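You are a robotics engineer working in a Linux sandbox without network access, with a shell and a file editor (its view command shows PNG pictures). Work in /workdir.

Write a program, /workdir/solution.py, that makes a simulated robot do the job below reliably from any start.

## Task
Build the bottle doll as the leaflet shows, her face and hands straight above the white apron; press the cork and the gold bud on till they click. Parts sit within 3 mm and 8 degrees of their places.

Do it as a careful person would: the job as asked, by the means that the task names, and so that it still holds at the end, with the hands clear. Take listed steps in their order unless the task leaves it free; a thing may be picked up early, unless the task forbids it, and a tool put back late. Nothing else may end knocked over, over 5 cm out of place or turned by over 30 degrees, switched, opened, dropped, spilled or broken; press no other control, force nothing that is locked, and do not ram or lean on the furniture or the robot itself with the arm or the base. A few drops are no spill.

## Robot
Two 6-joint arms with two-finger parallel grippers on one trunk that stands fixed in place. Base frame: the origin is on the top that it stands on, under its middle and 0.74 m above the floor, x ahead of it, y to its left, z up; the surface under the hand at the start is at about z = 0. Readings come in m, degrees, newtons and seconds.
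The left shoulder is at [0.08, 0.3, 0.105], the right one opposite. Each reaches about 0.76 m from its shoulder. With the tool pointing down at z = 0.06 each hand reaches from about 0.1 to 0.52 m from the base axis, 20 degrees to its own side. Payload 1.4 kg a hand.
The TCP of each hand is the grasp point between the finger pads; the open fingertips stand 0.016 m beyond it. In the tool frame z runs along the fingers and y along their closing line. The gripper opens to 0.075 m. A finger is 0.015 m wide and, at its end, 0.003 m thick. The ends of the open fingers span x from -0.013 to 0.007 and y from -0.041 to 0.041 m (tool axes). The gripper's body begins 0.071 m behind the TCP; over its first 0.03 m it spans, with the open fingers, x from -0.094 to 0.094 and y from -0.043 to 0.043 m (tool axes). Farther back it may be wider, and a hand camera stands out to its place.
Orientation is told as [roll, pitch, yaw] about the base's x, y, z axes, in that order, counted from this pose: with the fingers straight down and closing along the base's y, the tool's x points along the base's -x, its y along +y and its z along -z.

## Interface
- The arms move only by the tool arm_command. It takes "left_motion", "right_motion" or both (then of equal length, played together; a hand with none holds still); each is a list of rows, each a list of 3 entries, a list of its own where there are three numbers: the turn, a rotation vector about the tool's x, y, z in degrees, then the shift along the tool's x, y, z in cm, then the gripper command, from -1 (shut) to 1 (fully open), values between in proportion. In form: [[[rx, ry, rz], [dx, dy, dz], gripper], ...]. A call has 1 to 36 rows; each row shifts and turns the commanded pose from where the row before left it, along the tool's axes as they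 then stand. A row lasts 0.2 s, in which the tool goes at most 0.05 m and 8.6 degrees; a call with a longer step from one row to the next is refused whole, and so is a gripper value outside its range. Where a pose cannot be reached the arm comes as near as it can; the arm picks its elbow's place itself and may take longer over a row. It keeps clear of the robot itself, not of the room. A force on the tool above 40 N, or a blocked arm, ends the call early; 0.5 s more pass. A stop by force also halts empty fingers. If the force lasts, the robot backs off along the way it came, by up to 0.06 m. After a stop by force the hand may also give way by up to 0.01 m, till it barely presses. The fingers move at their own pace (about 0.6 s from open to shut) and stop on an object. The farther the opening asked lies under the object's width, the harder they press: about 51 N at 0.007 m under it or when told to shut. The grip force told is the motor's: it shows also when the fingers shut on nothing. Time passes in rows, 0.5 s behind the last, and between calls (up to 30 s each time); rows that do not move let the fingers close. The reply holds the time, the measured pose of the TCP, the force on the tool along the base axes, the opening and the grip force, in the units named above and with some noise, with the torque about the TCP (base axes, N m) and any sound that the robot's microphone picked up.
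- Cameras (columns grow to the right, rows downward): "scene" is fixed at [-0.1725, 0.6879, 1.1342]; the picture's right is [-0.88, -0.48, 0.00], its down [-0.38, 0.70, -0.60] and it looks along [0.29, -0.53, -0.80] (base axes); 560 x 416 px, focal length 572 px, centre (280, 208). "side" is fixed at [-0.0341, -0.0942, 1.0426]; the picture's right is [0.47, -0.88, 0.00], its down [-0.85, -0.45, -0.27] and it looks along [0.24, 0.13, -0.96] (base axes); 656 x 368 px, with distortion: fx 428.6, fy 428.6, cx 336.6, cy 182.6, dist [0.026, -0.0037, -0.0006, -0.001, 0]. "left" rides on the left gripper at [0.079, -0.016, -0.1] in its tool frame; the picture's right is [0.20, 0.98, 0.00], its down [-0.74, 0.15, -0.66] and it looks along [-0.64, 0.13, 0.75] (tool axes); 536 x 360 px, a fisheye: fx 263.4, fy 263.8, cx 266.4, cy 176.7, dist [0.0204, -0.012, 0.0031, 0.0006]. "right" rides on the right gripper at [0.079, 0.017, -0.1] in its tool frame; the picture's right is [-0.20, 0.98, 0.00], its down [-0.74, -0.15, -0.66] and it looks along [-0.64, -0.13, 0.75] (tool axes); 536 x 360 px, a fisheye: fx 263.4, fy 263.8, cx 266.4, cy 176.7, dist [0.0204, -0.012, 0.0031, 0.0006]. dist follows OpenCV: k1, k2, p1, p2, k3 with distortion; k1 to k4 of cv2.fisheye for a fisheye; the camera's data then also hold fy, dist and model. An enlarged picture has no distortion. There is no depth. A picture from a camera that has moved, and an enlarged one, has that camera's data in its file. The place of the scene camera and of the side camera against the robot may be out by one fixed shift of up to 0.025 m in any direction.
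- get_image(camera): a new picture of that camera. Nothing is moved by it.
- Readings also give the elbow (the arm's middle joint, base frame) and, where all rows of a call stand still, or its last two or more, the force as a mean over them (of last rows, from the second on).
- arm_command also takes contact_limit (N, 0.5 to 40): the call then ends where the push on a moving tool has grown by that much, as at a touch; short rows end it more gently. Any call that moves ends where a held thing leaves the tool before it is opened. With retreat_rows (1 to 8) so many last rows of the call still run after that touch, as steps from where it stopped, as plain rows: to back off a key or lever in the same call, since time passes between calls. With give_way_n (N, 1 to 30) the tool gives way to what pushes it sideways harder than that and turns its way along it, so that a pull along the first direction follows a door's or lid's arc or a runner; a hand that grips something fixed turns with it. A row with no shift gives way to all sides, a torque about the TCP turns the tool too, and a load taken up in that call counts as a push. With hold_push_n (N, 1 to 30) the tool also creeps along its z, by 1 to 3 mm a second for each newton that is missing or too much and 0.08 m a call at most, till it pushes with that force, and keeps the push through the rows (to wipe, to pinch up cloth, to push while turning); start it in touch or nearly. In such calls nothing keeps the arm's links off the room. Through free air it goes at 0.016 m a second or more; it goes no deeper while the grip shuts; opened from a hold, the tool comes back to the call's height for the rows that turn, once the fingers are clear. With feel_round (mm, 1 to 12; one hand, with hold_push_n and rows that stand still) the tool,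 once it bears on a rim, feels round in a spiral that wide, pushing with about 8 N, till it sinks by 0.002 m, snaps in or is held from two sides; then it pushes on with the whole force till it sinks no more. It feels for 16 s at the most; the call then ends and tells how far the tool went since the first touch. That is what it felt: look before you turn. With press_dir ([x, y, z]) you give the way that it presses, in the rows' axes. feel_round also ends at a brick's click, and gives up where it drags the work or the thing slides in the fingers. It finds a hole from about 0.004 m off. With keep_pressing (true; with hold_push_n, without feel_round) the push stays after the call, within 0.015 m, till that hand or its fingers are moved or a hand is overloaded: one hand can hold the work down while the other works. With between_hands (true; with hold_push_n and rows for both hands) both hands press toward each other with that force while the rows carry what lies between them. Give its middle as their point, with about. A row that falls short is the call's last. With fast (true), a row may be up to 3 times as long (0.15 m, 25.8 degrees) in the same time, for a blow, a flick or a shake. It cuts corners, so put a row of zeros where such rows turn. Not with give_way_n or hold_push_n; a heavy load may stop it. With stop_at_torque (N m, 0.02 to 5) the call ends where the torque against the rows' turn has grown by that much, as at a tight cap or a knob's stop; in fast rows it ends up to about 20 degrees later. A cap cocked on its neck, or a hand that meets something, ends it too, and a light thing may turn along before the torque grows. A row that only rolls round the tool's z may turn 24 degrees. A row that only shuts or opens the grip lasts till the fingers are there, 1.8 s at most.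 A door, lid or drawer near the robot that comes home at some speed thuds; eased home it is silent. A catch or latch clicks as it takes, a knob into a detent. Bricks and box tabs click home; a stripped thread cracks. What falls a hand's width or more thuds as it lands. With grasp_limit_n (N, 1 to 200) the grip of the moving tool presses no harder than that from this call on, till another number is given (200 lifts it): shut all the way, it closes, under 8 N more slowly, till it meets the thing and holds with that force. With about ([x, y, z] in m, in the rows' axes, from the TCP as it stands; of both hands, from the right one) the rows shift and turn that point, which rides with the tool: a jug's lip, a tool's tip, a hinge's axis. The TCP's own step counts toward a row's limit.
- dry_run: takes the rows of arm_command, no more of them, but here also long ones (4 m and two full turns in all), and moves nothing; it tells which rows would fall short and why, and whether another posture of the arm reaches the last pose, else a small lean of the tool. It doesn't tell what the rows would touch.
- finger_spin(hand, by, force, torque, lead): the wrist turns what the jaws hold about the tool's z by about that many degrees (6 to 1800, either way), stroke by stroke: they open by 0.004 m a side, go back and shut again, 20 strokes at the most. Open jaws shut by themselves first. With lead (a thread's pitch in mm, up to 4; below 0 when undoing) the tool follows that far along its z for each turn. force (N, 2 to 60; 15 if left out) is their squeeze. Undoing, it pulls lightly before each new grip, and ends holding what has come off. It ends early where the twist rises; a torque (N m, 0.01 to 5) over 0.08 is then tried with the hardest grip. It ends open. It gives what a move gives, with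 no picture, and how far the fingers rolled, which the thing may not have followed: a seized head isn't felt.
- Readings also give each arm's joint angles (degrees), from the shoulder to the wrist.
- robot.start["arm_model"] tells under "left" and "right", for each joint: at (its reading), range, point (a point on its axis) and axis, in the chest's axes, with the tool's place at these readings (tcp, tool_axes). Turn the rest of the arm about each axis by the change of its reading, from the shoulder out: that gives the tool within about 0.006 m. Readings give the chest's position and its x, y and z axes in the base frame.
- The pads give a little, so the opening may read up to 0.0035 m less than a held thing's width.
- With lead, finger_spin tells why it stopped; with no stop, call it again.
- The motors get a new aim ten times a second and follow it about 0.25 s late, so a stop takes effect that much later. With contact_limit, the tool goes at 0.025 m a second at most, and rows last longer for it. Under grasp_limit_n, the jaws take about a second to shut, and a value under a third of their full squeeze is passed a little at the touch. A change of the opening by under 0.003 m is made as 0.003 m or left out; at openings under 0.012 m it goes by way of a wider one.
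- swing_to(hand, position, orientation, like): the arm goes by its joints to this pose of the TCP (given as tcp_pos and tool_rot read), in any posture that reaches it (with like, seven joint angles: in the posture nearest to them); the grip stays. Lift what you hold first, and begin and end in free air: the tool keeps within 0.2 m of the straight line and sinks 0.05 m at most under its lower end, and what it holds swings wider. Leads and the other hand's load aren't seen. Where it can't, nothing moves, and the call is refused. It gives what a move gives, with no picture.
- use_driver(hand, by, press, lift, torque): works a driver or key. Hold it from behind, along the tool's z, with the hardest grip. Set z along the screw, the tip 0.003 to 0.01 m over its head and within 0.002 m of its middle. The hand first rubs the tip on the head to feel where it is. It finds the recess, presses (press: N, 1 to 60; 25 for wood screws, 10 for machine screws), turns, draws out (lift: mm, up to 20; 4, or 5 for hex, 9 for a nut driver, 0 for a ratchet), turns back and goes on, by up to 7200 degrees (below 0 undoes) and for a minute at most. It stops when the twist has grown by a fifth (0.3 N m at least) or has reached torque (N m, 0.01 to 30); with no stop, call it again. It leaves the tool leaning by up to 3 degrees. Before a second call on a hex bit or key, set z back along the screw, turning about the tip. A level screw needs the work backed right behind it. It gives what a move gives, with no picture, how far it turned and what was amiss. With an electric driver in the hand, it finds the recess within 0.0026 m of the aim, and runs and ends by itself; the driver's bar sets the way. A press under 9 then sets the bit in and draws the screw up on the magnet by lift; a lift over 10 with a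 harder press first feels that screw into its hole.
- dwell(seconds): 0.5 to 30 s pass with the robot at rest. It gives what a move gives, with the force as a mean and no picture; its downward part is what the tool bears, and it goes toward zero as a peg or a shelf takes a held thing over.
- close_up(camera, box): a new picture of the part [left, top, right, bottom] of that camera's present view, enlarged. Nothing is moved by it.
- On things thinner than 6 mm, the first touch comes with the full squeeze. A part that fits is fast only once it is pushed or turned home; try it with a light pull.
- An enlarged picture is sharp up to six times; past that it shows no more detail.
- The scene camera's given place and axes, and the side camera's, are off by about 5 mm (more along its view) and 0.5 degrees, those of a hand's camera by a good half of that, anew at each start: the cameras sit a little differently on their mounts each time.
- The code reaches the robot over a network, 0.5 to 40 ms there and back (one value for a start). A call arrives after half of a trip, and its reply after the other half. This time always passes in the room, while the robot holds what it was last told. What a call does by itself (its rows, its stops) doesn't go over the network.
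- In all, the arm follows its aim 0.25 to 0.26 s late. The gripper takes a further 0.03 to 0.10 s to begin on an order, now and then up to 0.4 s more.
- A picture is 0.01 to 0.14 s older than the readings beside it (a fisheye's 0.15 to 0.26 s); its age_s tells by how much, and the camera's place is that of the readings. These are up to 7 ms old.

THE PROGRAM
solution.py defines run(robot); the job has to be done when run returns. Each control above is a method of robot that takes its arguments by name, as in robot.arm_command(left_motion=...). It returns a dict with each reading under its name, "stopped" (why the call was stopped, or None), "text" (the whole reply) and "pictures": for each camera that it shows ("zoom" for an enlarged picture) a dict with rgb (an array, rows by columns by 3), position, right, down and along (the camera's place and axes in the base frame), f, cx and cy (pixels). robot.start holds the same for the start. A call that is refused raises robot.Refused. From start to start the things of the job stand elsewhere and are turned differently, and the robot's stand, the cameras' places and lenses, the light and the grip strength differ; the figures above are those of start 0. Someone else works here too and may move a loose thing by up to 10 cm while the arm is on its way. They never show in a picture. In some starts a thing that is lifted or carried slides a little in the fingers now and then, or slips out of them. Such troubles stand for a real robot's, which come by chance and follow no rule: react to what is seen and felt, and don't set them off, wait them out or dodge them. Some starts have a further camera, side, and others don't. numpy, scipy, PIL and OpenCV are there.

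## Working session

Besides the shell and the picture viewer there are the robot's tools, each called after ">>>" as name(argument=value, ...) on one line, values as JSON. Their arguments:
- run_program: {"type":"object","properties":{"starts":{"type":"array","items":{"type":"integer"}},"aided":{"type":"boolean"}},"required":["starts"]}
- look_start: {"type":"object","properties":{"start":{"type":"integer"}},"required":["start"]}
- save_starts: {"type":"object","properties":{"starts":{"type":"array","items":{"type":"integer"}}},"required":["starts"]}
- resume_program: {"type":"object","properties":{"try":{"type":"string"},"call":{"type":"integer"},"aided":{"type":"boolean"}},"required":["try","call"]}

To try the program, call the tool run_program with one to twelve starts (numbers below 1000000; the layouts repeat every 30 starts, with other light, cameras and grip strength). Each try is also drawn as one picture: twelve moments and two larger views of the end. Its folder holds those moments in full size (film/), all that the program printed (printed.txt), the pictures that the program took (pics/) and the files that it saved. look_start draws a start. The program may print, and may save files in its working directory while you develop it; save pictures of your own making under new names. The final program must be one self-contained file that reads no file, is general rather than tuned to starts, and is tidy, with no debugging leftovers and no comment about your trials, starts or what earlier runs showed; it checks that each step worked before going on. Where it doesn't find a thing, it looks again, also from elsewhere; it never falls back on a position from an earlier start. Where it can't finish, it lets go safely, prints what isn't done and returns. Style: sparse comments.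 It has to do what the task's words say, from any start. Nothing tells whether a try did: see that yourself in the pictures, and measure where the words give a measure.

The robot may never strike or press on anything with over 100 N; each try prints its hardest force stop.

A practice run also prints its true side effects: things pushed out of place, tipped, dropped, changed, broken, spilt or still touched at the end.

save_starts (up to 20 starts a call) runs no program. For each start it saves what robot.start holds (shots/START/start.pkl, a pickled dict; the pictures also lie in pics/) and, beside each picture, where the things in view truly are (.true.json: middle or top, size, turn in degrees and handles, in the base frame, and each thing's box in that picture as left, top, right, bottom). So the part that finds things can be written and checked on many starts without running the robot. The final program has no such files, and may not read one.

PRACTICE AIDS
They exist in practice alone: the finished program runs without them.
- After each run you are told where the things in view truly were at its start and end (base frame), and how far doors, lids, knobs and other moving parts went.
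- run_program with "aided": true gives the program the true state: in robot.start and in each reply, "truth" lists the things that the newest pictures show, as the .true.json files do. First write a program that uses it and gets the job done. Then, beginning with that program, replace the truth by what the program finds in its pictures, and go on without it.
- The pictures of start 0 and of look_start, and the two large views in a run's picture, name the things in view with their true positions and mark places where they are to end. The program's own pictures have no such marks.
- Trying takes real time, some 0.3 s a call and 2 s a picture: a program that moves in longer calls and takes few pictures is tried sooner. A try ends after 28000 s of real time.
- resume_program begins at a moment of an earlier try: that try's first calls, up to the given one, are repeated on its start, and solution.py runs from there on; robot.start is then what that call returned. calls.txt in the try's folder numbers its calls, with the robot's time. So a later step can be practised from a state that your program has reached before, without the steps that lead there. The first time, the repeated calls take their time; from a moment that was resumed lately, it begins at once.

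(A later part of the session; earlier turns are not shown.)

```bash
cd /workdir && cat src/f_scene.py src/g_arm.py
```

```text
BOARDS = ("left board", "right board")
LEAFLET_ROOM = Solid([np.vstack([LEAFLET.V - 6 * EX, LEAFLET.V + 120 * EX])], "white")
FAR = 30.0


def other(side):
    return "right" if side == "left" else "left"


def balls_at(X, radius):
    return np.c_[X, np.full(len(X), radius)]


def link_points(q, side):
    """Points along the forearm and wrist."""
    points = forward(q, side, True)[2]
    elbow, knuckle, wrist = (points[..., j, None, :] for j in (2, 3, 4))
    return np.concatenate([elbow + (knuckle - elbow) * np.linspace(0, 1, 7)[:, None], (knuckle + wrist) / 2, wrist], -2)


class Scene(Belief):
    """The belief with shapes: what covers what in a picture, and how much room a hand has."""

    def __init__(self, reply):
        super().__init__(reply)
        self.kit = make_kit()
        self.shapes = {name: part.shape for name, part in self.kit.items()}
        self.shapes.update({BOARDS[0]: BOARD, BOARDS[1]: BOARD, "leaflet": LEAFLET})
        self.floor = 135.0

    def things(self):
        return [name for name in self.shapes if self.holder(name)]

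    def holder(self, name):
        """The table or the hand that bears a thing; None if its place is unknown."""
        while name not in (*SIDE, "table", None):
            name = self.parent.get(name)
        return name

    def carried(self, side):
        return [name for name in self.things() if self.holder(name) == side]

    def centre(self, name):
        return apply(self.where(name), [self.kit[name].centre])[0]

    def on_doll(self):
        return [name for name in self.kit if self.parent.get(name) == "bottle"]

    def spindle(self, name):
        """The neck or stem that a part goes on, and the doll's frame as that has it."""
        if self.kit[name].entry < STEM_TOP:
            return "bottle", self.where("bottle")
        return "cork", self.where("cork") @ pose(p=-NECK_TOP * EZ)

    def misfit(self, name):
        """How far a part is beside its place and above it, and how far it is tilted and turned."""
        T = inv(self.where("bottle")) @ self.where(name)
        return norm(T[:2, 3]), T[2, 3] - self.kit[name].seat, tilt_of(T), bearing(T[:3, 0]) * self.kit[name].faces

    def support(self, X):
        height = np.zeros(np.shape(X)[:-1])
        for name in BOARDS:
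            if name in self.parent:
                T = self.where(name)
                height[(np.abs((X - T[:3, 3]) @ T[:3, :2]) < BOARD.V.max(0)[:2]).all(-1)] = BOARD_TOP
        return height

    def above_ground(self, X):
        clear = X[..., 2] - self.floor
        for name, solid in zip(BOARDS + ("leaflet",), (BOARD, BOARD, LEAFLET_ROOM)):
            if name in self.parent:
                T = self.where(name)
                clear = np.minimum(clear, solid.distance((X - T[:3, 3]) @ T[:3, :3]))
        return clear

    def thing_balls(self, side, skip=()):
        """Balls (x, y, z, radius) that stand for everything on the table."""
        balls = [balls_at(np.outer(spaced(0, 600, 40), EZ), 85)]
        for name in self.things():
            if name in skip or self.holder(name) in SIDE and side in (None, self.holder(name)):
                continue
            shape, T = self.shapes[name], self.where(name)
            if name in self.kit:
                balls.append(balls_at(apply(T, shape.points[:int(60 + 4 * shape.radius)]), 1.0))
            else:
                edges = shape.creases[shape.creases[:, 2] > BOARD_TOP - 1, :3]
                balls.append(balls_at(apply(T, edges), 8 if name == "leaflet" else 0))
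            if name == "right board":
                balls.append(balls_at(apply(T, PEGS[:-2]), 3.5))
        return np.vstack(balls)

    def arm_balls(self, side, T=None):
        T = self.where(side) if T is None else T
        gap = self.gap[side] / 2
        hand = [[-1, y, 8, 12] for y in (gap, -gap)] + [[-10, y, -12, 20] for y in (gap, -gap)]
        hand += [[x, y, z, 30] for x, z in ((-18, -42), (-18, -72), (-50, -62), (-80, -72)) for y in (gap + 8, 0, -gap - 8)]
        hand += [[-44, 0, z, 40] for z in (-110, -150, -190)] + [[x, 0, -115, 28] for x in (0, 40, 85)]
        hand = np.array(hand, float)
        balls = np.vstack([np.c_[apply(T, hand[:, :3]), hand[:, 3]], balls_at(link_points(self.joints_for(side, T), side), 48)])
        return balls + [0, 0, 0, 8]

    def clearance(self, side, T, gap, balls, carrying=True, ground=True):
        """For each hand pose, the least distance from the ground and the balls, up to FAR."""
        hand = hand_shape(round(gap))
        corners, links = apply(T, hand.V), link_points(self.joints_for(side, T), side)
        own_foot = np.maximum(norm(corners[..., :2] - foot_of(side)[:2]) - 75, corners[..., 2] - 190)
        clear = np.minimum(own_foot.min(-1), FAR)
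        if ground:
            clear = np.minimum.reduce([clear, (self.above_ground(corners) - hand.V_padding).min(-1), self.above_ground(links).min(-1) - 45])
        coarse = np.vstack([balls[balls[:, 3] > 4], balls[balls[:, 3] <= 4][::12]])
        clear = np.minimum(clear, (norm(links[:, :, None] - coarse[:, :3]) - coarse[:, 3]).min((1, 2)) - 48)
        movers = [(hand, T)]
        for name in self.carried(side) if carrying else ():
            held = T @ inv(self.where(side)) @ self.where(name)
            clear = np.minimum(clear, self.above_ground(apply(held, self.shapes[name].points[:80])).min(-1))
            movers.append((self.shapes[name], held))
        for shape, poses in movers:
            X = apply(inv(poses), balls[:, :3])
            reach = (balls[:, 3] + FAR)[:, None]
            i, j = np.nonzero(((X > shape.V.min(0) - reach) & (X < shape.V.max(0) + reach)).all(-1))
            np.minimum.at(clear, i, shape.distance(X[i, j]) - balls[j, 3])
        return clear

    def covers(self, side, camera, skip=(), hands=True):
        back = inv(camera)
        covers = [(self.shapes[name], back @ self.where(name)) for name in self.things() if name not in skip]
        if hands:
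            covers += [(hand_shape(round(self.gap[s]), s != side), back @ self.where(s)) for s in SIDE]
        return covers

    def sight(self, side, name):
        """A thing's pose in a camera's frame, and how its twist depends on the state."""
        (camera, K), (T, J) = self.trace(side + " camera"), self.trace(name)
        M = inv(camera) @ T
        return M, J - adjoint(inv(M)) @ K

    def absorb(self, pic, name, shape, fit, gate=np.inf):
        M, J = self.sight(pic.camera, name)
        middle = fit.points[0].mean(0)
        ray = middle - inv(fit.T)[:3, 3]
        size = 1 + np.sqrt(np.mean(np.sum((fit.points[0] - middle) * fit.points[1], 1) ** 2))
        pixel = norm(ray) / pic.f[0]
        doubt = np.diag(spread(0.1 + 0.0003 * norm(ray) + 0.5 * pixel, 0.1 + 8 / shape.radius + 30 * pixel / size) ** 2)
        doubt[:3, :3] += np.outer(ray, ray) * (0.002 + (0.04 + 0.35 * pixel) / size) ** 2
        A = fit.root @ adjoint(pose(p=middle))
        miss = fit.rest - fit.root @ untwist(inv(fit.T) @ M)
        return self.update(fit.root @ J, miss, np.eye(6) + A @ doubt @ A.T, gate)

    def match(self, pic, shape, M, C, covers):
        """The best fit to the picture around pose M with covariance C."""
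        X, m = shape.outline(inv(M)[:3, 3], 100)[:2]
        if not len(X):
            return Fit(M)
        J = np.c_[m, np.cross(X, m)]
        wide = 2.5 * np.sqrt(np.percentile(np.einsum("ij,jk,ik->i", J, C, J), 70))
        middle = apply(M, [shape.middle])[0]
        fine = max(0.9, 3 * norm(middle) / pic.f[0])
        first = np.clip(wide, 1.5 * fine, max(0.3 * shape.radius if isinstance(shape, Solid) else 5, 2 * fine))
        reaches = np.r_[np.geomspace(first, fine, 2 + int(np.log(first / fine) / 0.6)), fine]
        prior = M, np.linalg.inv(np.linalg.cholesky(C))
        starts = [M]
        if wide > 1.5 * first:
            turns = np.arange(6) * np.pi / 3
            sideways = np.c_[np.cos(turns), np.sin(turns), 0 * turns] @ swing(EZ, middle).T
            starts += list(shifted(M, sideways * min(0.6 * wide, 2 * first)))
        if len(starts) > 1:
            M = max((refine(shape, pic, T, reaches[:2], covers, prior, 150) for T in starts), key=lambda f: f.score).T
        return refine(shape, pic, M, reaches, covers, prior)

    def measure(self, pic, name, moved=None):
        """Refines a thing's pose from a picture just taken. moved: how far it may have been pushed unnoticed."""
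        side, shape = pic.camera, self.shapes[name]
        M, J = self.sight(side, name)
        covers = self.covers(side, self.where(side + " camera"), [name])
        A = adjoint(pose(p=shape.middle))
        C = J @ self.P @ J.T + A @ np.diag(spread(0.25, 0.4) ** 2) @ A.T
        fit, loose = self.match(pic, shape, M, C, covers), False
        if moved is not None:
            second = self.match(pic, shape, M, C + A @ np.diag(moved ** 2) @ A.T, covers)
            if second.score > 1.12 * fit.score + 0.02:
                fit, loose = second, True
        paint = paint_score(shape, pic, fit.T, covers) if name in self.kit else 1.2 * fit.score
        seen = fit.count >= 30 and fit.score > 0.2 and paint > 0.45
        surprise = -1  #D
        if seen:
            if loose:
                self.loosen(name, moved, shape.middle)
            surprise = self.absorb(pic, name, shape, fit, 9)
            if surprise > 9 and moved is not None:
                self.loosen(name, moved, shape.middle)
                surprise = self.absorb(pic, name, shape, fit, 9)
            seen = surprise <= 9
        DBG.measured(self, pic, name, M, fit, paint, loose, surprise, seen)  #D
        return seen

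    def measure_fingers(self, pic):
        side = pic.camera
        M, J = self.sight(side, side)
        shape = hand_shape(round(self.gap[side]), False)
        fit = self.match(pic, shape, M, J @ self.P @ J.T + np.diag(spread(0.3, 0.1) ** 2), ())
        DBG.measured(self, pic, "fingers", M, fit, 1, False, -1, fit.score > 0.25)  #D
        return fit.score > 0.25 and self.absorb(pic, side, shape, fit, 6) <= 6


# ---------------------------------------------------------------- moving

class Setback(Exception):
    """A step didn't go as planned; the job takes stock and tries again."""


class GiveUp(Exception):
    """The job can't be finished."""


def resting_pose(side):
    return pose(tool_rot(0, 35 * DEG), [320, 385 * SIDE[side], 255])


class Arm:
    """One arm. Poses given to it are true ones; aim is the pose that its motors have been told."""

    def __init__(self, robot, scene, side):
        self.robot, self.scene, self.side = robot, scene, side
        self.aim, self.opening = scene.read[side], 75.0
        self.gain, self.clicked = np.ones(3, np.float32), False

    @property
    def T(self):
        return self.scene.where(self.side)

    def reading_for(self, T):
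        return forward(self.scene.joints_for(self.side, T), self.side)

    def send(self, aims, rest=0):
        aims = np.array([self.aim, *aims, *[aims[-1]] * rest])
        steps = untwist(inv(aims[:-1]) @ aims[1:])
        rows = [[(d[3:] / DEG).tolist(), (d[:3] / 10).tolist(), self.opening / 37.5 - 1] for d in steps]
        for first in range(0, len(rows), 36):
            try:
                reply = self.robot.arm_command(**{self.side + "_motion": rows[first:first + 36]})
            except self.robot.Refused as refusal:
                raise Setback(f"a move was refused: {refusal}")
            self.scene.note(reply)
            self.clicked |= "click" in reply["text"].lower()
            self.aim = aims[min(first + 36, len(rows))]
            trouble = reply["stopped"] or next((key for key in reply if "out of reach" in key), None)
            if trouble:
                self.aim = self.scene.read[self.side]
                raise Setback(f"the {self.side} arm stopped: {trouble}")

    def follow(self, dense, speed, rest):
        """Runs along closely spaced aims, easing in and out."""
        steps = untwist(inv(dense[:-1]) @ dense[1:])
        effort = np.r_[0, np.cumsum(np.maximum(norm(steps[:, :3]) / speed, norm(steps[:, 3:]) / (7.5 * DEG)) + 1e-9)]
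        count = int(effort[-1]) + 1 + 2 * (effort[-1] > 1.5)
        pace = np.minimum(1, np.minimum(np.arange(1, count + 1), np.arange(count, 0, -1)) / 2.5)
        pace = pace if pace.sum() >= effort[-1] else np.ones(count)
        at = np.interp(np.cumsum(pace) / pace.sum() * effort[-1], effort, np.arange(len(dense)))
        i = np.minimum(at.astype(int), len(steps) - 1)
        self.send(dense[i] @ twist(steps[i] * (at - i)[:, None]), rest)

    def glide(self, T, speed=14, rest=1):
        self.follow(blend(self.aim, self.reading_for(T), np.linspace(0, 1, 12)), speed, rest)

    def nudge(self, T, speed=5, gain=1.0):
        """Moves the aim by as much as the hand is off T, so that friction and sag drop out."""
        read = self.scene.read[self.side]
        aim = self.aim @ twist(gain * untwist(inv(read) @ self.reading_for(T)))
        self.follow(blend(self.aim, aim, np.linspace(0, 1, 4)), speed, 1)

    def lag(self):
        return (self.aim - self.scene.read[self.side])[:3, 3]

    def settle(self, T, tolerance=0.6):
        for _ in range(4):
            off = untwist(inv(self.T) @ T)
            if norm(off[:3]) < tolerance and norm(off[3:]) < 0.8 * DEG or norm(self.lag()) > 7:
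                break
            self.nudge(T, gain=0.85)

    def relax(self):
        self.follow(blend(self.aim, self.scene.read[self.side], np.linspace(0, 1, 4)), 5, 1)

    def grip(self, opening):
        opening = float(np.clip(opening, 0, 75))
        if opening != self.opening:
            self.opening = opening
            self.send([self.aim], 2)

    def route(self, goal):
        """Joint-space waypoints to the goal that keep clear of everything, or None."""
        scene, side = self.scene, self.side
        balls = np.vstack([scene.thing_balls(side), scene.arm_balls(other(side))])
        start, end = inverse(self.aim, side), scene.joints_for(side, goal)
        ends = np.array([self.T, goal])
        tight = scene.clearance(side, ends, scene.gap[side], balls)

        def free(a, b):
            q = a + np.outer(np.linspace(0, 1, 4 + int(np.abs(b - a).max() / (1.8 * DEG))), b - a)
            T = scene.truly(side, q)
            away = norm(T[:, None, :3, 3] - ends[:, :3, 3])
            needed = np.minimum(14, (tight - 2 + 0.12 * away).min(1))
            return (scene.clearance(side, T, scene.gap[side], balls) >= needed).all()

        def stops(poses):
            q = scene.joints_for(side, np.array(poses))
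            return list(q[slack_of(q) > 3 * DEG])

        def near(T):
            return stops([shifted(T, h * EZ - back * T[:3, 2]) for h, back in ((45, 0), (0, 60), (90, 30), (40, 110))])

        if free(start, end):
            return [end]
        rng = np.random.default_rng(0)
        hubs = stops([resting_pose(side)] + [
            pose(tool_rot(h, rng.uniform(25, 70) * DEG), foot_of(side) + rotz(h) @ [rng.uniform(200, 380), 0, rng.uniform(90, 240)])
            for h in rng.uniform(-1.1, 1.1, 14)])
        options = [[a] for a in near(self.T) + near(goal) + hubs] + [[a, b] for a in near(self.T) for b in near(goal) + hubs]
        options += [[a, b] for a in hubs for b in near(goal)] + [[a, h, b] for a in near(self.T) for h in hubs[:3] for b in near(goal)]
        options.sort(key=lambda way: np.sum(norm(np.diff([start, *way, end], axis=0)) + 0.2))
        known = {}
        for way in options:
            legs = [(tuple(a), tuple(b)) for a, b in zip([start] + way, way + [end])]
            if all(known.get(leg, True) for leg in legs) and all(
                    known[leg] if leg in known else known.setdefault(leg, free(*np.array(leg))) for leg in legs):
                return way + [end]
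        return None

    def travel(self, way):
        for q in way:
            start = inverse(self.aim, self.side)
            dense = forward(start + np.outer(np.linspace(0, 1, 60), q - start), self.side)
            self.follow(dense, 30 if self.scene.carried(self.side) else 40, int(q is way[-1]))

    def picture(self, points=None, margin=0.0):
        """A new picture from this hand: the whole view, or enlarged around the points."""
        if points is None:
            data = self.robot.get_image(camera=self.side)["pictures"][self.side]
        else:
            whole = Picture(self.robot.start["pictures"][self.side], self.side)
            X = apply(inv(self.scene.where(self.side + " camera")), points)
            uv, pad = whole.project(X), (margin * whole.f[0] / norm(X))[:, None]
            low, high = (uv - pad).min(0), (uv + pad).max(0)
            half = int(np.clip((high - low).max() / 2, 45, whole.size.min() / 2 - 1))
            u, v = np.clip((low + high) / 2, half, whole.size - half).astype(int).tolist()
            data = self.robot.close_up(camera=self.side, box=[u - half, v - half, u + half, v + half])["pictures"]["zoom"]
        pic = Picture(data, self.side)
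        pic.gain, pic.reply = self.gain, self.scene.reply
        pic.number = DBG.npic  #D
        return pic
```

```bash
cd /workdir && cat src/h_plan.py src/i_find.py
```

```text
# ---------------------------------------------------------------- planning

HOVER, STAND_OFF, LIFT = 16.0, 48.0, 32.0


@lru_cache(maxsize=None)
def grips_on(part):
    """Tool poses in the part's frame, with a cost for gripping near the edge of the pads."""
    seats = [(7 - m, 16 - m, m) for m in (10, 8, 6.5, 5.2, 4.2, 3.3)] + [(-0.5, 16 - m, m) for m in (7, 5.5, 4.4)]
    seats = np.array([s for s in seats if s[2] > (4 if part.holds[0] > 8 else 0) and s[2] > (7.5 if part.holds[0] > 22 else 0)])
    slants = np.array([0, 28, -28, 50, -50] if "black" in part.paints else [0]) * DEG
    turn, slant, lean, height, k = grid(spaced(0, 345, 15) * DEG, slants, spaced(-180, 172.5, 7.5) * DEG, part.holds, range(len(seats)))
    if "green" in part.paints:
        turn = np.where(np.sin(turn) >= 0, 1, -1) * np.pi / 2 + wrap(2 * turn + np.pi) / 4.5
    R = rotz(turn) @ rot(np.outer(slant, EX)) @ tool_rot(0, lean)
    x, z, margin = seats[k].T
    G = pose(R, np.outer(height, EZ) - x[:, None] * R[..., 0] - z[:, None] * R[..., 2])
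    return G, 4 / margin + 0.3 * np.abs(slant) + 0.004 * (height - part.holds[0])


def posture_cost(q):
    slack = slack_of(q)
    return np.where(slack > 3 * DEG, 4 * DEG / np.maximum(slack, 0.01) + 0.12 * (q[..., 4] ** 2 + q[..., 5] ** 2), np.inf)


def outward(side, point):
    return bearing(point - foot_of(side))


def backed(T, distances):
    return shifted(T, -np.multiply.outer(distances, T[:3, 2]))


def cheapest(cost, most):
    order = np.argsort(cost, axis=None)[:most]
    return order[np.isfinite(cost.ravel()[order])]


class Planner:
    def __init__(self, scene):
        self.scene = scene

    def reachable(self, side, T, slack=2 * DEG):
        return (slack_of(self.scene.joints_for(side, T)) > slack).all()

    def view(self, side, point, distance, rise, azimuth=None, skip=(), avoid=(), gap=0):
        """A hand pose whose camera sees the point from about that distance, elevation and compass direction."""
        scene = self.scene
        turn, lean, bank, across = grid(spaced(-135, 135, 15), spaced(-40, 100, 7), [-25, 0, 25], [-0.4, 0, 0.4])
        R, mount = tool_rot(outward(side, point) + turn * DEG, lean * DEG, bank * DEG), scene.local[side + " camera"]
        rays = np.einsum("nij,nj->ni", R @ mount[:3, :3], unit(np.c_[across, -0.27 + 0 * across, 1 + 0 * across]))
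        T = pose(R, point - distance * rays - R @ mount[:3, 3])
        q = scene.joints_for(side, T)
        cost = posture_cost(q) + 3 * np.abs(np.arcsin(-rays[:, 2]) - rise) + 0.25 * norm(q - scene.joints(side)) + 0.6 * np.abs(across)
        if azimuth is not None:
            cost += 1.5 * np.abs(wrap(bearing(rays)[:, None] - np.atleast_1d(azimuth))).min(1)
        lowest = (apply(T, hand_shape(round(gap)).V)[..., 2]).min(1)
        cost[(lowest < max(scene.floor + 22, 62)) | (T[:, 0, 3] > (470 if scene.floor else 560))] = np.inf
        balls = np.vstack([scene.thing_balls(side), *[scene.arm_balls(other(side), H) for H in avoid]])
        covers = scene.covers(side, pose(), skip, False) + [(hand_shape(round(scene.gap[other(side)])), H) for H in avoid[:1]]
        probes = point + np.array([[0, 0, 0], [8, 0, 4], [-8, 0, 4], [0, 8, 4], [0, -8, 4]])
        for chunk in np.array_split(cheapest(cost, 900), 30):
            for i in chunk[scene.clearance(side, T[chunk], gap, balls) > 20] if len(chunk) else ():
                eye = (T[i] @ mount)[:3, 3]
                if not any(s.blocks(apply(inv(H), [eye])[0], apply(inv(H), probes), 0).any() for s, H in covers):
                    return T[i]
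        return None

    def open_grips(self, side, name):
        """The grips on a part as it lies that the arm reaches without touching the ground, with their costs."""
        scene, part = self.scene, self.scene.kit[name]
        G, cost = grips_on(part)
        T = scene.where(name)
        keep = (G[:, :3, 2] @ T[2, :3] < (0.1 if name == "cork" or T[2, 3] > 60 else -0.5)) & (G[:, :3, 0] @ T[2, :3] < 0.75)
        G, cost, H = G[keep], cost[keep], T @ G[keep]
        hand = hand_shape(round(part.width + 8))
        keep = (apply(H, hand.V)[..., 2] - hand.V_padding).min(1) > 1.2
        G, cost, H = G[keep], cost[keep], H[keep]
        cost = cost + posture_cost(scene.joints_for(side, H)) + 0.5 * np.abs(H[:, 2, 1])
        keep = np.isfinite(cost)
        G, cost, H = G[keep], cost[keep], H[keep]
        keep = (scene.above_ground(apply(H, hand.V)) - hand.V_padding).min(1, initial=FAR) > 1.2
        return G[keep], cost[keep]

    def opening_for(self, side, name, H, held_at=None, extras=(22, 14, 8), least=1.0):
        """How wide the fingers can open around the part with the hand at H, or None if they can't get there."""
        scene, part = self.scene, self.scene.kit[name]
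        path = backed(H, np.array([0, 12, 28, STAND_OFF]))
        own = apply(inv(path) @ (scene.where(name) if held_at is None else held_at), part.shape.points)
        if not self.reachable(side, path) or hand_shape(round(part.width + 2.5)).distance(own[0]).min() < -0.2:
            return None
        balls = scene.thing_balls(side, [name])
        for extra in extras:
            gap = round(part.width + extra)
            if hand_shape(gap).distance(own).min() > 2.2 and scene.clearance(side, path, gap, balls, False).min() > least:
                return gap
        return None

    def can_pick(self, side, name, G):
        H = self.scene.where(name) @ G
        return self.reachable(side, shifted(H, LIFT * EZ)) and self.opening_for(side, name, H) is not None

    def can_put(self, side, name, goal, G, rise):
        scene, H = self.scene, goal @ G
        path = shifted(H, np.outer(np.linspace(0, rise, 6), EZ))
        if not self.reachable(side, path) or self.opening_for(side, name, H, goal, (14, 8), 0.5) is None:
            return False
        return scene.clearance(side, path, scene.kit[name].width, scene.thing_balls(side, [name]), False).min() > 0.5

    def best_move(self, side, name, G, cost, goals, rise):
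        """The cheapest workable grip and goal; goals and cost have a row for each choice and a column for each grip."""
        H, held = goals @ G, self.scene.holder(name) == side
        cost = cost + np.maximum(*(posture_cost(self.scene.joints_for(side, shifted(H, h * EZ))) for h in (0, rise)))
        picks, tries = {}, 0
        for k in cheapest(cost, 4000):
            choice, i = divmod(k, len(G))
            if i not in picks:
                picks[i], tries = 3 * (held or self.can_pick(side, name, G[i])), tries + 1
            if picks[i] or held:
                if self.can_put(side, name, goals[choice, i], G[i], rise):
                    return cost[choice, i], G[i], goals[choice, i]
                picks[i], tries = picks[i] - 1, tries + 1
            if tries > 250:
                break
        return None

    def grips(self, side, name):
        if self.scene.parent[name] == side:
            return inv(self.scene.local[name])[None], np.zeros(1)
        return self.open_grips(side, name)

    def onto_doll(self, side, name):
        scene, part = self.scene, self.scene.kit[name]
        G, cost = self.grips(side, name)
        level = np.abs(G[:, 2, 1]) < 0.3
        G, cost = G[level], cost[level]
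        seat = scene.spindle(name)[1] @ pose(p=part.seat * EZ)
        heading = outward(side, seat[:3, 3]) - bearing(seat[:3, 0]) - (bearing(G[:, :3, 1]) - np.pi / 2)
        spins = 0 * heading[None] if part.faces else heading + spaced(-60, 60, 15)[:, None] * DEG
        if scene.parent[name] == "bottle":
            spins = 0 * heading[None] + (0 if part.faces else bearing(scene.local[name][:3, 0]))
            return self.best_move(side, name, G, cost, seat @ pose(rotz(spins)), 0)
        return self.best_move(side, name, G, cost, seat @ pose(rotz(spins)), part.entry - part.seat + HOVER)

    def room_at(self, X, skip):
        """How far each spot is from things and from steps in the ground."""
        balls = self.scene.thing_balls(None, skip)
        balls = balls[balls[:, 2] < 100][::2]
        return np.array([(norm(balls[:, :2] - x[:2]) - balls[:, 3]).min() for x in X])

    def work_spot(self):
        """A free spot on the table that both hands reach well."""
        X = np.stack(grid(spaced(240, 480, 10), spaced(-180, 180, 10), [0.0]), -1)
        room, reach = self.room_at(X, ["bottle"]), np.maximum(*(norm((X - foot_of(s))[:, :2]) for s in SIDE))
        cost = np.abs(reach - 390) / 100 + np.maximum(300 - X[:, 0], 0) / 100 + (np.maximum(85 - room, 0) / 40) ** 2
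        cost[(self.scene.support(X) > 0) | (room < 36) | (self.scene.above_ground(X + 5 * EZ) < 4)] = np.inf
        return X[cost.argmin()] if np.isfinite(cost.min()) else self.scene.where("bottle")[:3, 3]

    def bottle_move(self, side, spot):
        """Brings the bottle to the spot with its apron as nearly toward the robot as one grip allows."""
        G, cost = self.grips(side, "bottle")
        yaws = spaced(-180, 172.5, 7.5) * DEG
        goals = np.repeat(pose(rotz(np.pi + yaws), spot)[:, None], len(G), 1)
        return self.best_move(side, "bottle", G, cost + 2.5 * np.maximum(np.abs(yaws) - 0.1, 0)[:, None], goals, LIFT)

    def turn_spots(self, side, name):
        X = np.stack(grid(spaced(160, 440, 15), spaced(-470, 420, 15), [0.0]), -1)
        reach = norm((X - foot_of(side))[:, :2])
        X, reach = X[(reach > 170) & (reach < 380)], reach[(reach > 170) & (reach < 380)]
        X[:, 2] = self.scene.support(X)
        room = self.room_at(X, [name])
        cost = np.abs(reach - 255) / 150 + (np.maximum(80 - room, 0) / 40) ** 2 + np.maximum(np.abs(X[:, 1]) - 380, 0) / 60
        if "bottle" in self.scene.parent and name != "bottle":
            cost += np.maximum(150 - norm((X - self.scene.where("bottle")[:3, 3])[:, :2]), 0) / 40
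        cost[room < self.scene.kit[name].width / 2 + 8] = np.inf
        spots = []
        while len(spots) < 3 and np.isfinite(cost.min()):
            spots.append(X[cost.argmin()])
            cost[norm(X - spots[-1]) < 70] = np.inf
        return spots

    def turn_over(self, side, name):
        """A grip, and a pose to set the part down in, that bring it nearest to standing the way it is needed."""
        scene, part = self.scene, self.scene.kit[name]
        G, grip_cost = self.grips(side, name)
        keep = np.argsort(grip_cost + np.random.default_rng(0).uniform(0, 0.5, len(G)))[:1500]
        G, grip_cost = G[keep], grip_cost[keep]
        turn, lean, bank = grid(spaced(-120, 120, 15), spaced(-45, 52.5, 7.5), spaced(-40, 40, 8))
        hand, doll = hand_shape(round(part.width + 8)), scene.where("bottle")
        for spot in self.turn_spots(side, name) if len(G) else ():
            away = outward(side, spot)
            R = tool_rot(away + turn * DEG, lean * DEG, bank * DEG)
            low = (R[:, 2] @ hand.V.T - hand.V_padding).min(1)
            arm_cost = posture_cost(scene.joints_for(side, pose(R, spot + 25 * EZ))) + np.where(low < -30, np.inf, 0)
            R, low, arm_cost = (a[np.isfinite(arm_cost)] for a in (R, low, arm_cost))
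            tilted = np.einsum("jab,ib->jia", R, G[:, 2, :3])
            tilt = np.arccos(np.clip(np.abs(tilted[..., 2]) if part.flips else tilted[..., 2], -1, 1))
            cost = 2 * tilt + 0.6 * np.clip(tilt - 0.25, 0, 1) * (1 - np.cos(bearing(tilted) - away))
            if part.faces:
                front = np.einsum("jab,ib->jia", R, G[:, 0, :3])
                wanted = bearing(doll[:3, 0]) + away - outward(side, doll[:3, 3])
                cost += 0.6 * np.maximum(np.abs(wrap(bearing(front) - wanted)) - 0.3, 0)
            ups, which = np.unique(R[:, 2].round(4), axis=0, return_inverse=True)
            bottom = np.array([(H @ ups.T).min(0) for H in apply(inv(G), part.shape.points[:200])]).T[which.ravel()]
            drop = np.maximum(bottom - low[:, None] + 1.3, 0.3)
            cost += np.where(drop < 6, 0.08 * drop, np.inf) + 0.5 * grip_cost + 0.5 * arm_cost[:, None]
            best = np.argsort(cost, 0)[:4]
            columns = np.arange(len(G))
            goals = pose(R[best]) @ inv(G)
            middle = goals[..., :3, :3] @ part.centre + goals[..., :3, 3]
            goals[..., :2, 3] += spot[:2] - middle[..., :2]
            goals[..., 2, 3] += spot[2] + (drop - bottom)[best, columns]
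            move = self.best_move(side, name, G, 2 * cost[best, columns], goals, LIFT)
            if move:
                return move
        return None


# ---------------------------------------------------------------- finding things

CELL = 4.0
GROUND = np.stack(np.meshgrid(spaced(92, 640, CELL), spaced(-600, 560, CELL), [0.0], indexing="ij"), -1)[:, :, 0]
TABLE_RGB = np.array([131.0, 135.5, 132.0])
CORK_HOLE = np.array([65.0, -45.0, BOARD_TOP])


def mean_under(image, mask):
    return cv2.filter2D(image.astype(np.float32), -1, (mask / mask.sum()).astype(np.float32), borderType=cv2.BORDER_CONSTANT)


@lru_cache(maxsize=None)
def attitudes(part):
    """Rotations that sample all the ways a part may lie."""
    step = min(20 * DEG, 9 / part.shape.radius)
    tilts = [0, 20, 40, 60, 78, 94, 113, 135, 157, 180][:6 if part.flips else None] if part.shape.radius < 50 else [0, 93]
    axes = [rotz(a) @ rot(t * DEG * EY) @ EZ for t in tilts
            for a in np.linspace(0, 2 * np.pi, 1 + int(2 * np.pi * np.sin(t * DEG) / step), endpoint=False)]
    return (swing(EZ, np.array(axes))[:, None] @ rotz(spaced(0, 336 * part.faces, 24) * DEG)).reshape(-1, 3, 3)


def uncovered(pic, covers):
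    """A mask of the picture that is 1 where none of the covers is in the way."""
    uv = np.stack(np.meshgrid(*(np.arange(2, n, 4) for n in pic.size)), -1)
    rays = pic.rays(uv.reshape(-1, 2))
    free = in_view(pic, 900 * rays, covers, 0) & (rays[:, 2] > 0.45)
    return cv2.erode(cv2.resize(free.reshape(uv.shape[:2]).astype(np.uint8), tuple(pic.size.tolist())), np.ones((7, 7), np.uint8))


def lookup(pic, image, X):
    """Values of an image that belongs to the picture, at the table-frame points X; 0 outside of it."""
    uv = pic.project((X - pic.pose[:3, 3]) @ pic.pose[:3, :3]).astype(np.float32)
    return cv2.remap(image.astype(np.float32), uv[..., 0], uv[..., 1], cv2.INTER_LINEAR)


class Patch:
    """An enlarged picture boiled down to how much each spot speaks for each of a shape's paints."""

    def __init__(self, pic, shape, distance, covers):
        self.pic, self.shape = pic, shape
        self.cell = max(1.2, shape.radius / 18) * pic.f[0] / distance
        uv = np.stack(np.meshgrid(*(np.arange(0, n, self.cell) for n in pic.size)), -1)
        F = features(sample(pic, uv, 0.35 * self.cell))
        free = in_view(pic, (distance - 0.3 * shape.radius) * pic.rays(uv.reshape(-1, 2)), covers, 0).reshape(F.shape[:2])
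        like = np.array([likeness(F, paint) ** 0.5 for paint in range(ANY + 1)])
        for plain in (norm(F[..., 1:]) < 0.2, like[colour("wood")] > 0.7):
            if (plain & free).mean() > 0.2:
                like = like * (1 - 0.75 * np.exp(-0.5 * norm((F - np.median(F[plain & free], 0)) / [0.3, 0.06, 0.07]) ** 2))
        like[ANY] = like[[paint for paint in np.unique(shape.paint) if paint != ANY]].max(0)
        self.evidence = ((like - 0.42) * free).astype(np.float32)

    def slide(self, poses, most):
        """Each pose shifted across the picture to where it covers most evidence, and how much that is."""
        shape, skin, rim = self.shape, self.shape.skin[:260], 2 * most + 2
        padded = np.pad(self.evidence, ((0, 0), (rim, rim), (rim, rim)))
        windows = np.lib.stride_tricks.sliding_window_view(padded, (2 * most + 1,) * 2, (1, 2))
        covered, moved = [], []
        for T in poses:
            X = apply(T, shape.V[skin])
            area = -np.sum(unit(X) * (shape.N[skin] @ T[:3, :3].T), -1)
            cells = np.round(self.pic.project(X[area > 0]) / self.cell).astype(int) + rim - most
            u, v = np.clip(cells, 0, np.array(windows.shape[2:0:-1]) - 1).T
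            total = np.tensordot(area[area > 0], windows[shape.paint[skin][area > 0], v, u], 1)
            shift = (np.array(np.unravel_index(total.argmax(), total.shape))[::-1] - most) * self.cell
            centre = apply(T, [shape.middle])[0]
            covered.append(total.max())
            moved.append(shifted(T, self.pic.rays(self.pic.project(centre) + shift) * norm(centre) - centre))
        return np.array(covered), np.array(moved)


class Finder:
    """Spots things in wide pictures, and makes out how they lie in enlarged ones."""

    def __init__(self, scene):
        self.scene, self.pictures = scene, []

    def balance(self, side):
        """Channel gains that give the table its usual colour."""
        rgb = np.vstack([pic.rgb[:110, 60:-60].reshape(-1, 3)[::7] for pic in self.pictures if pic.camera == side])
        plain = rgb[norm(features(rgb)[:, 1:]) < 0.22]
        return (TABLE_RGB / np.median(plain, 0)).astype(np.float32) if len(plain) > 500 else np.ones(3, np.float32)

    def replay(self, pictures):
        """Goes through earlier pictures, with the arms taken to be where they were then."""
        now = self.scene.reply
        for pic in pictures:
            self.scene.note(pic.reply)
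            yield pic
        self.scene.note(now)

    def review(self):
        scene = self.scene
        for pic in self.replay(self.pictures):
            pic.pose, pic.F = scene.where(pic.camera + " camera"), features(cv2.GaussianBlur(pic.rgb * pic.gain, (0, 0), 0.8))
            pic.free = uncovered(pic, scene.covers(pic.camera, pic.pose, list(scene.kit) + list(BOARDS)))

    def measure_board(self, side, name):
        """Calibrates an arm on a board, beginning with the picture that shows most of it."""
        if name in self.scene.parent:
            rim = apply(self.scene.where(name), BOARD.creases[:, :3])[None]
            shown = {pic: lookup(pic, pic.free, rim).mean() for pic in self.pictures if pic.camera == side}
            for pic in self.replay(sorted((pic for pic in shown if shown[pic] > 0.3), key=shown.get, reverse=True)):
                self.scene.measure(pic, name, spread([6, 6, 0.1], [0.02, 0.02, 1]))

    def from_above(self, height):
        """For each wide picture: the ground's colour features, and a weight for how well it shows them."""
        X = GROUND + np.multiply.outer(height, EZ)
        return [(lookup(pic, pic.F, X), (lookup(pic, pic.free, X) > 0.99) * np.clip(unit(pic.pose[:3, 3] - X)[..., 2] / 0.35 - 1, 0, 1))
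                for pic in self.pictures]

    def spot_fixtures(self):
        self.review()
        self.spot_boards()
        doubt = self.scene.P.copy()
        for _ in range(2):
            self.scene.P = doubt.copy()
            for side in SIDE:
                self.measure_board(side, side + " board")
        for side in SIDE:
            self.measure_board(side, other(side) + " board")
        self.review()
        if "leaflet" not in self.scene.parent:
            self.spot_leaflet()
            self.review()

    def spot_boards(self):
        maps = self.from_above(BOARD_TOP)
        wood = sum((np.sqrt(likeness(F, colour("wood"))) - 0.35) * w for F, w in maps) / (sum(w for _, w in maps) + 0.3)
        k = spaced(-180, 180, CELL)
        offsets, yaws = np.stack(np.meshgrid(k, k, [0], indexing="ij"), -1)[:, :, 0], spaced(-45, 45, 3) * DEG
        beyond = [(np.abs(offsets @ rotz(yaw))[..., :2] - BOARD.V.max(0)[:2]).max(-1) for yaw in yaws]
        scores = np.array([mean_under(wood, b < 0) - 0.3 * mean_under(wood, (b > 0) & (b < 20)) for b in beyond])
        for name, sign in zip(BOARDS, (1, -1)):
            yaw, i, j = np.unravel_index(np.argmax(scores * (sign * GROUND[..., 1] > 0)), scores.shape)
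            DBG.note("board", name, scores[yaw, i, j])  #D
            if name not in self.scene.parent and scores[yaw, i, j] > 0.2:
                self.scene.put(name, "table", pose(rotz(yaws[yaw]), GROUND[i, j]), spread([14, 14, 0.2], [0.05, 0.05, 4]))

    def spot_leaflet(self):
        """Looks for its grid of drawings on white paper."""
        y, slant = spaced(-460, 460, 6), spaced(11, 287, 6)
        across, up = np.meshgrid(spaced(-228, 228, 6), slant, indexing="ij")
        near = np.min([np.hypot(across - a, (up - b) * 0.7) for a in (152, 54, -48, -149) for b in (216, 130, 47)], 0)
        drawn, blank, beside = near < 17, (near > 30) & (np.abs(across) < 208) & (up < 255), np.abs(across) > 214
        layers = []
        for pic in self.pictures:
            ink = np.clip(norm(pic.F[..., 1:]) / 0.25, 0, 1)
            layers.append(np.dstack([ink, np.clip((pic.F[..., 0] - 5.0) / 0.2, -1, 1) * (1 - ink)]) * pic.free[..., None])

        def best_of(xs, yaws):
            found = []
            for x, yaw in zip(*grid(xs, yaws)):
                X = apply(pose(rotz(yaw * DEG), x * EX) @ SHEET, np.stack(grid([0], y, slant), -1)).reshape(len(y), -1, 3)
                ink, paper = np.moveaxis(sum(lookup(pic, layer, X) for pic, layer in zip(self.pictures, layers)), -1, 0)
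                score = mean_under(ink, drawn) + mean_under(0.3 * paper - ink, blank) - 0.12 * mean_under(paper, beside)
                found.append((score[:, len(slant) // 2].max(), x, y[score[:, len(slant) // 2].argmax()], yaw))
            return max(found)

        _, x, _, yaw = best_of(spaced(470, 610, 14), spaced(-8, 8, 4))
        score, x, y, yaw = best_of(x + spaced(-9, 9, 3), yaw + spaced(-3, 3, 1))
        DBG.note("leaflet", score)  #D
        if score > 0.4:
            self.scene.put("leaflet", "table", pose(rotz(yaw * DEG), x * EX) @ pose(p=y * EY), spread(3, 1))

    def candidates(self, name):
        """Spots where the wide pictures show a patch of the part's colour, the likeliest first."""
        scene, part = self.scene, self.scene.kit[name]
        ground = scene.support(GROUND)
        radius = {"bottle": 28, "cork": 11}.get(name, part.width / 2) / CELL
        alike, shown = 0, 0.25
        for F, w in self.from_above(ground + (45 if name == "bottle" else min(part.centre[2], 12))):
            like = np.max([likeness(F, colour(paint)) for paint in part.paints], 0) ** 0.5
            for plain in ((w > 0) & (ground > 0), (w > 0) & (ground == 0)):
                if plain.sum() > 200:
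                    like = like * (1 - np.exp(-0.5 * norm((F - np.median(F[plain], 0)) / [0.45, 0.07, 0.08]) ** 2))
            alike, shown = alike + like * w, shown + w
        alike, k = alike / shown, np.arange(-int(radius) - 7, int(radius) + 8)
        r, quarter = np.hypot(k[:, None], k), np.arctan2(k[:, None], k) // (np.pi / 2) % 4
        around = np.max([mean_under(alike, (r > radius + 2.5) & (r < radius + 7) & (quarter == i)) for i in range(4)], 0)
        score = mean_under(alike, r < 0.85 * radius) - 0.8 * around
        for known in scene.things():
            if known in scene.kit and known != name and scene.holder(known) == "table":
                score[norm(GROUND[..., :2] - scene.centre(known)[:2]) < scene.kit[known].width / 2 + 3] = 0
        for foot, size in [(foot_of(side), 95) for side in SIDE] + [(0 * EZ, 120)]:
            score[norm(GROUND[..., :2] - foot[:2]) < size] = 0
        spots = []
        while len(spots) < 4 and score.max() > 0.03:
            at = np.unravel_index(score.argmax(), score.shape)
            spots.append(GROUND[at] + ground[at] * EZ)
            DBG.note("candidate", name, spots[-1], score[at])  #D
            score[norm(GROUND - GROUND[at]) < 30] = 0
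        return spots

    def identify(self, pic, name, spot, parent="table"):
        """Makes out how a part lies that is on the ground near the spot, or in a hand with its centre there."""
        scene, part = self.scene, self.scene.kit[name]
        shape, camera, R = part.shape, scene.where(pic.camera + " camera"), attitudes(part)
        heights = -((shape.points - part.centre) @ R[:, 2].T).min(0) * (parent == "table")
        guesses = inv(camera) @ pose(R, spot + np.outer(heights, EZ) - R @ part.centre)
        covers = scene.covers(pic.camera, camera, [name])
        patch = Patch(pic, shape, norm(spot - camera[:3, 3]), covers)
        cover, guesses = patch.slide(guesses, 12)
        starts, left = [], cover.copy()
        for k in range(10):
            i = np.argmax(left - 1e6 * (R[:, 2, 2] < 0.999) * (k == 0))
            starts.append(guesses[i])
            agree = np.einsum("nij,ij->nj", R, R[i])
            left[(agree.min(1) if part.faces else agree[:, 2]) > np.cos(26 * DEG)] = -np.inf
        root = np.diag(1 / spread(0.25 * shape.radius, 20)) @ adjoint(pose(p=-part.centre))
        reaches = np.array([4.5, 3, 2, 1.4, 1.1]) * max(1, shape.radius / 40)
        fits = [refine(shape, pic, T, reaches, covers, (T, root), 200) for T in starts]
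        fits = [refine(shape, pic, fit.T, [1.5, 1.0, 1.0], covers, (fit.T, root)) for fit in fits]
        cover = patch.slide(np.array([fit.T for fit in fits]), 0)[0]
        merit = np.array([fit.score for fit in fits]) + 0.5 * cover / max(cover.max(), 1e-6)
        for i, fit in enumerate(fits):
            X = apply(camera @ fit.T, shape.points)
            afloat = (X[:, 2] - scene.support(X)).min() if parent == "table" else 0
            merit[i] -= 0.03 * max(abs(afloat) - 4, 0) + (fit.count < 40) - 0.015 * (tilt_of(camera @ fit.T) < 8 * DEG)
        fit = fits[merit.argmax()]
        paint = paint_score(shape, pic, fit.T, covers)
        seen = merit.max() > 0.72 and fit.score > 0.25 and paint > 0.5
        DBG.note("identify", name, [(round(m, 2), round(f.score, 2), round(tilt_of(camera @ f.T) / DEG)) for m, f in zip(merit.tolist(), fits)])  #D
        if seen:
            scene.put(name, parent, inv(scene.where(parent)) @ camera @ fit.T, spread(25, 20))
            scene.absorb(pic, name, shape, fit)
        DBG.measured(scene, pic, name, fit.T, fit, paint, False, -2, seen)  #D
        return seen
```

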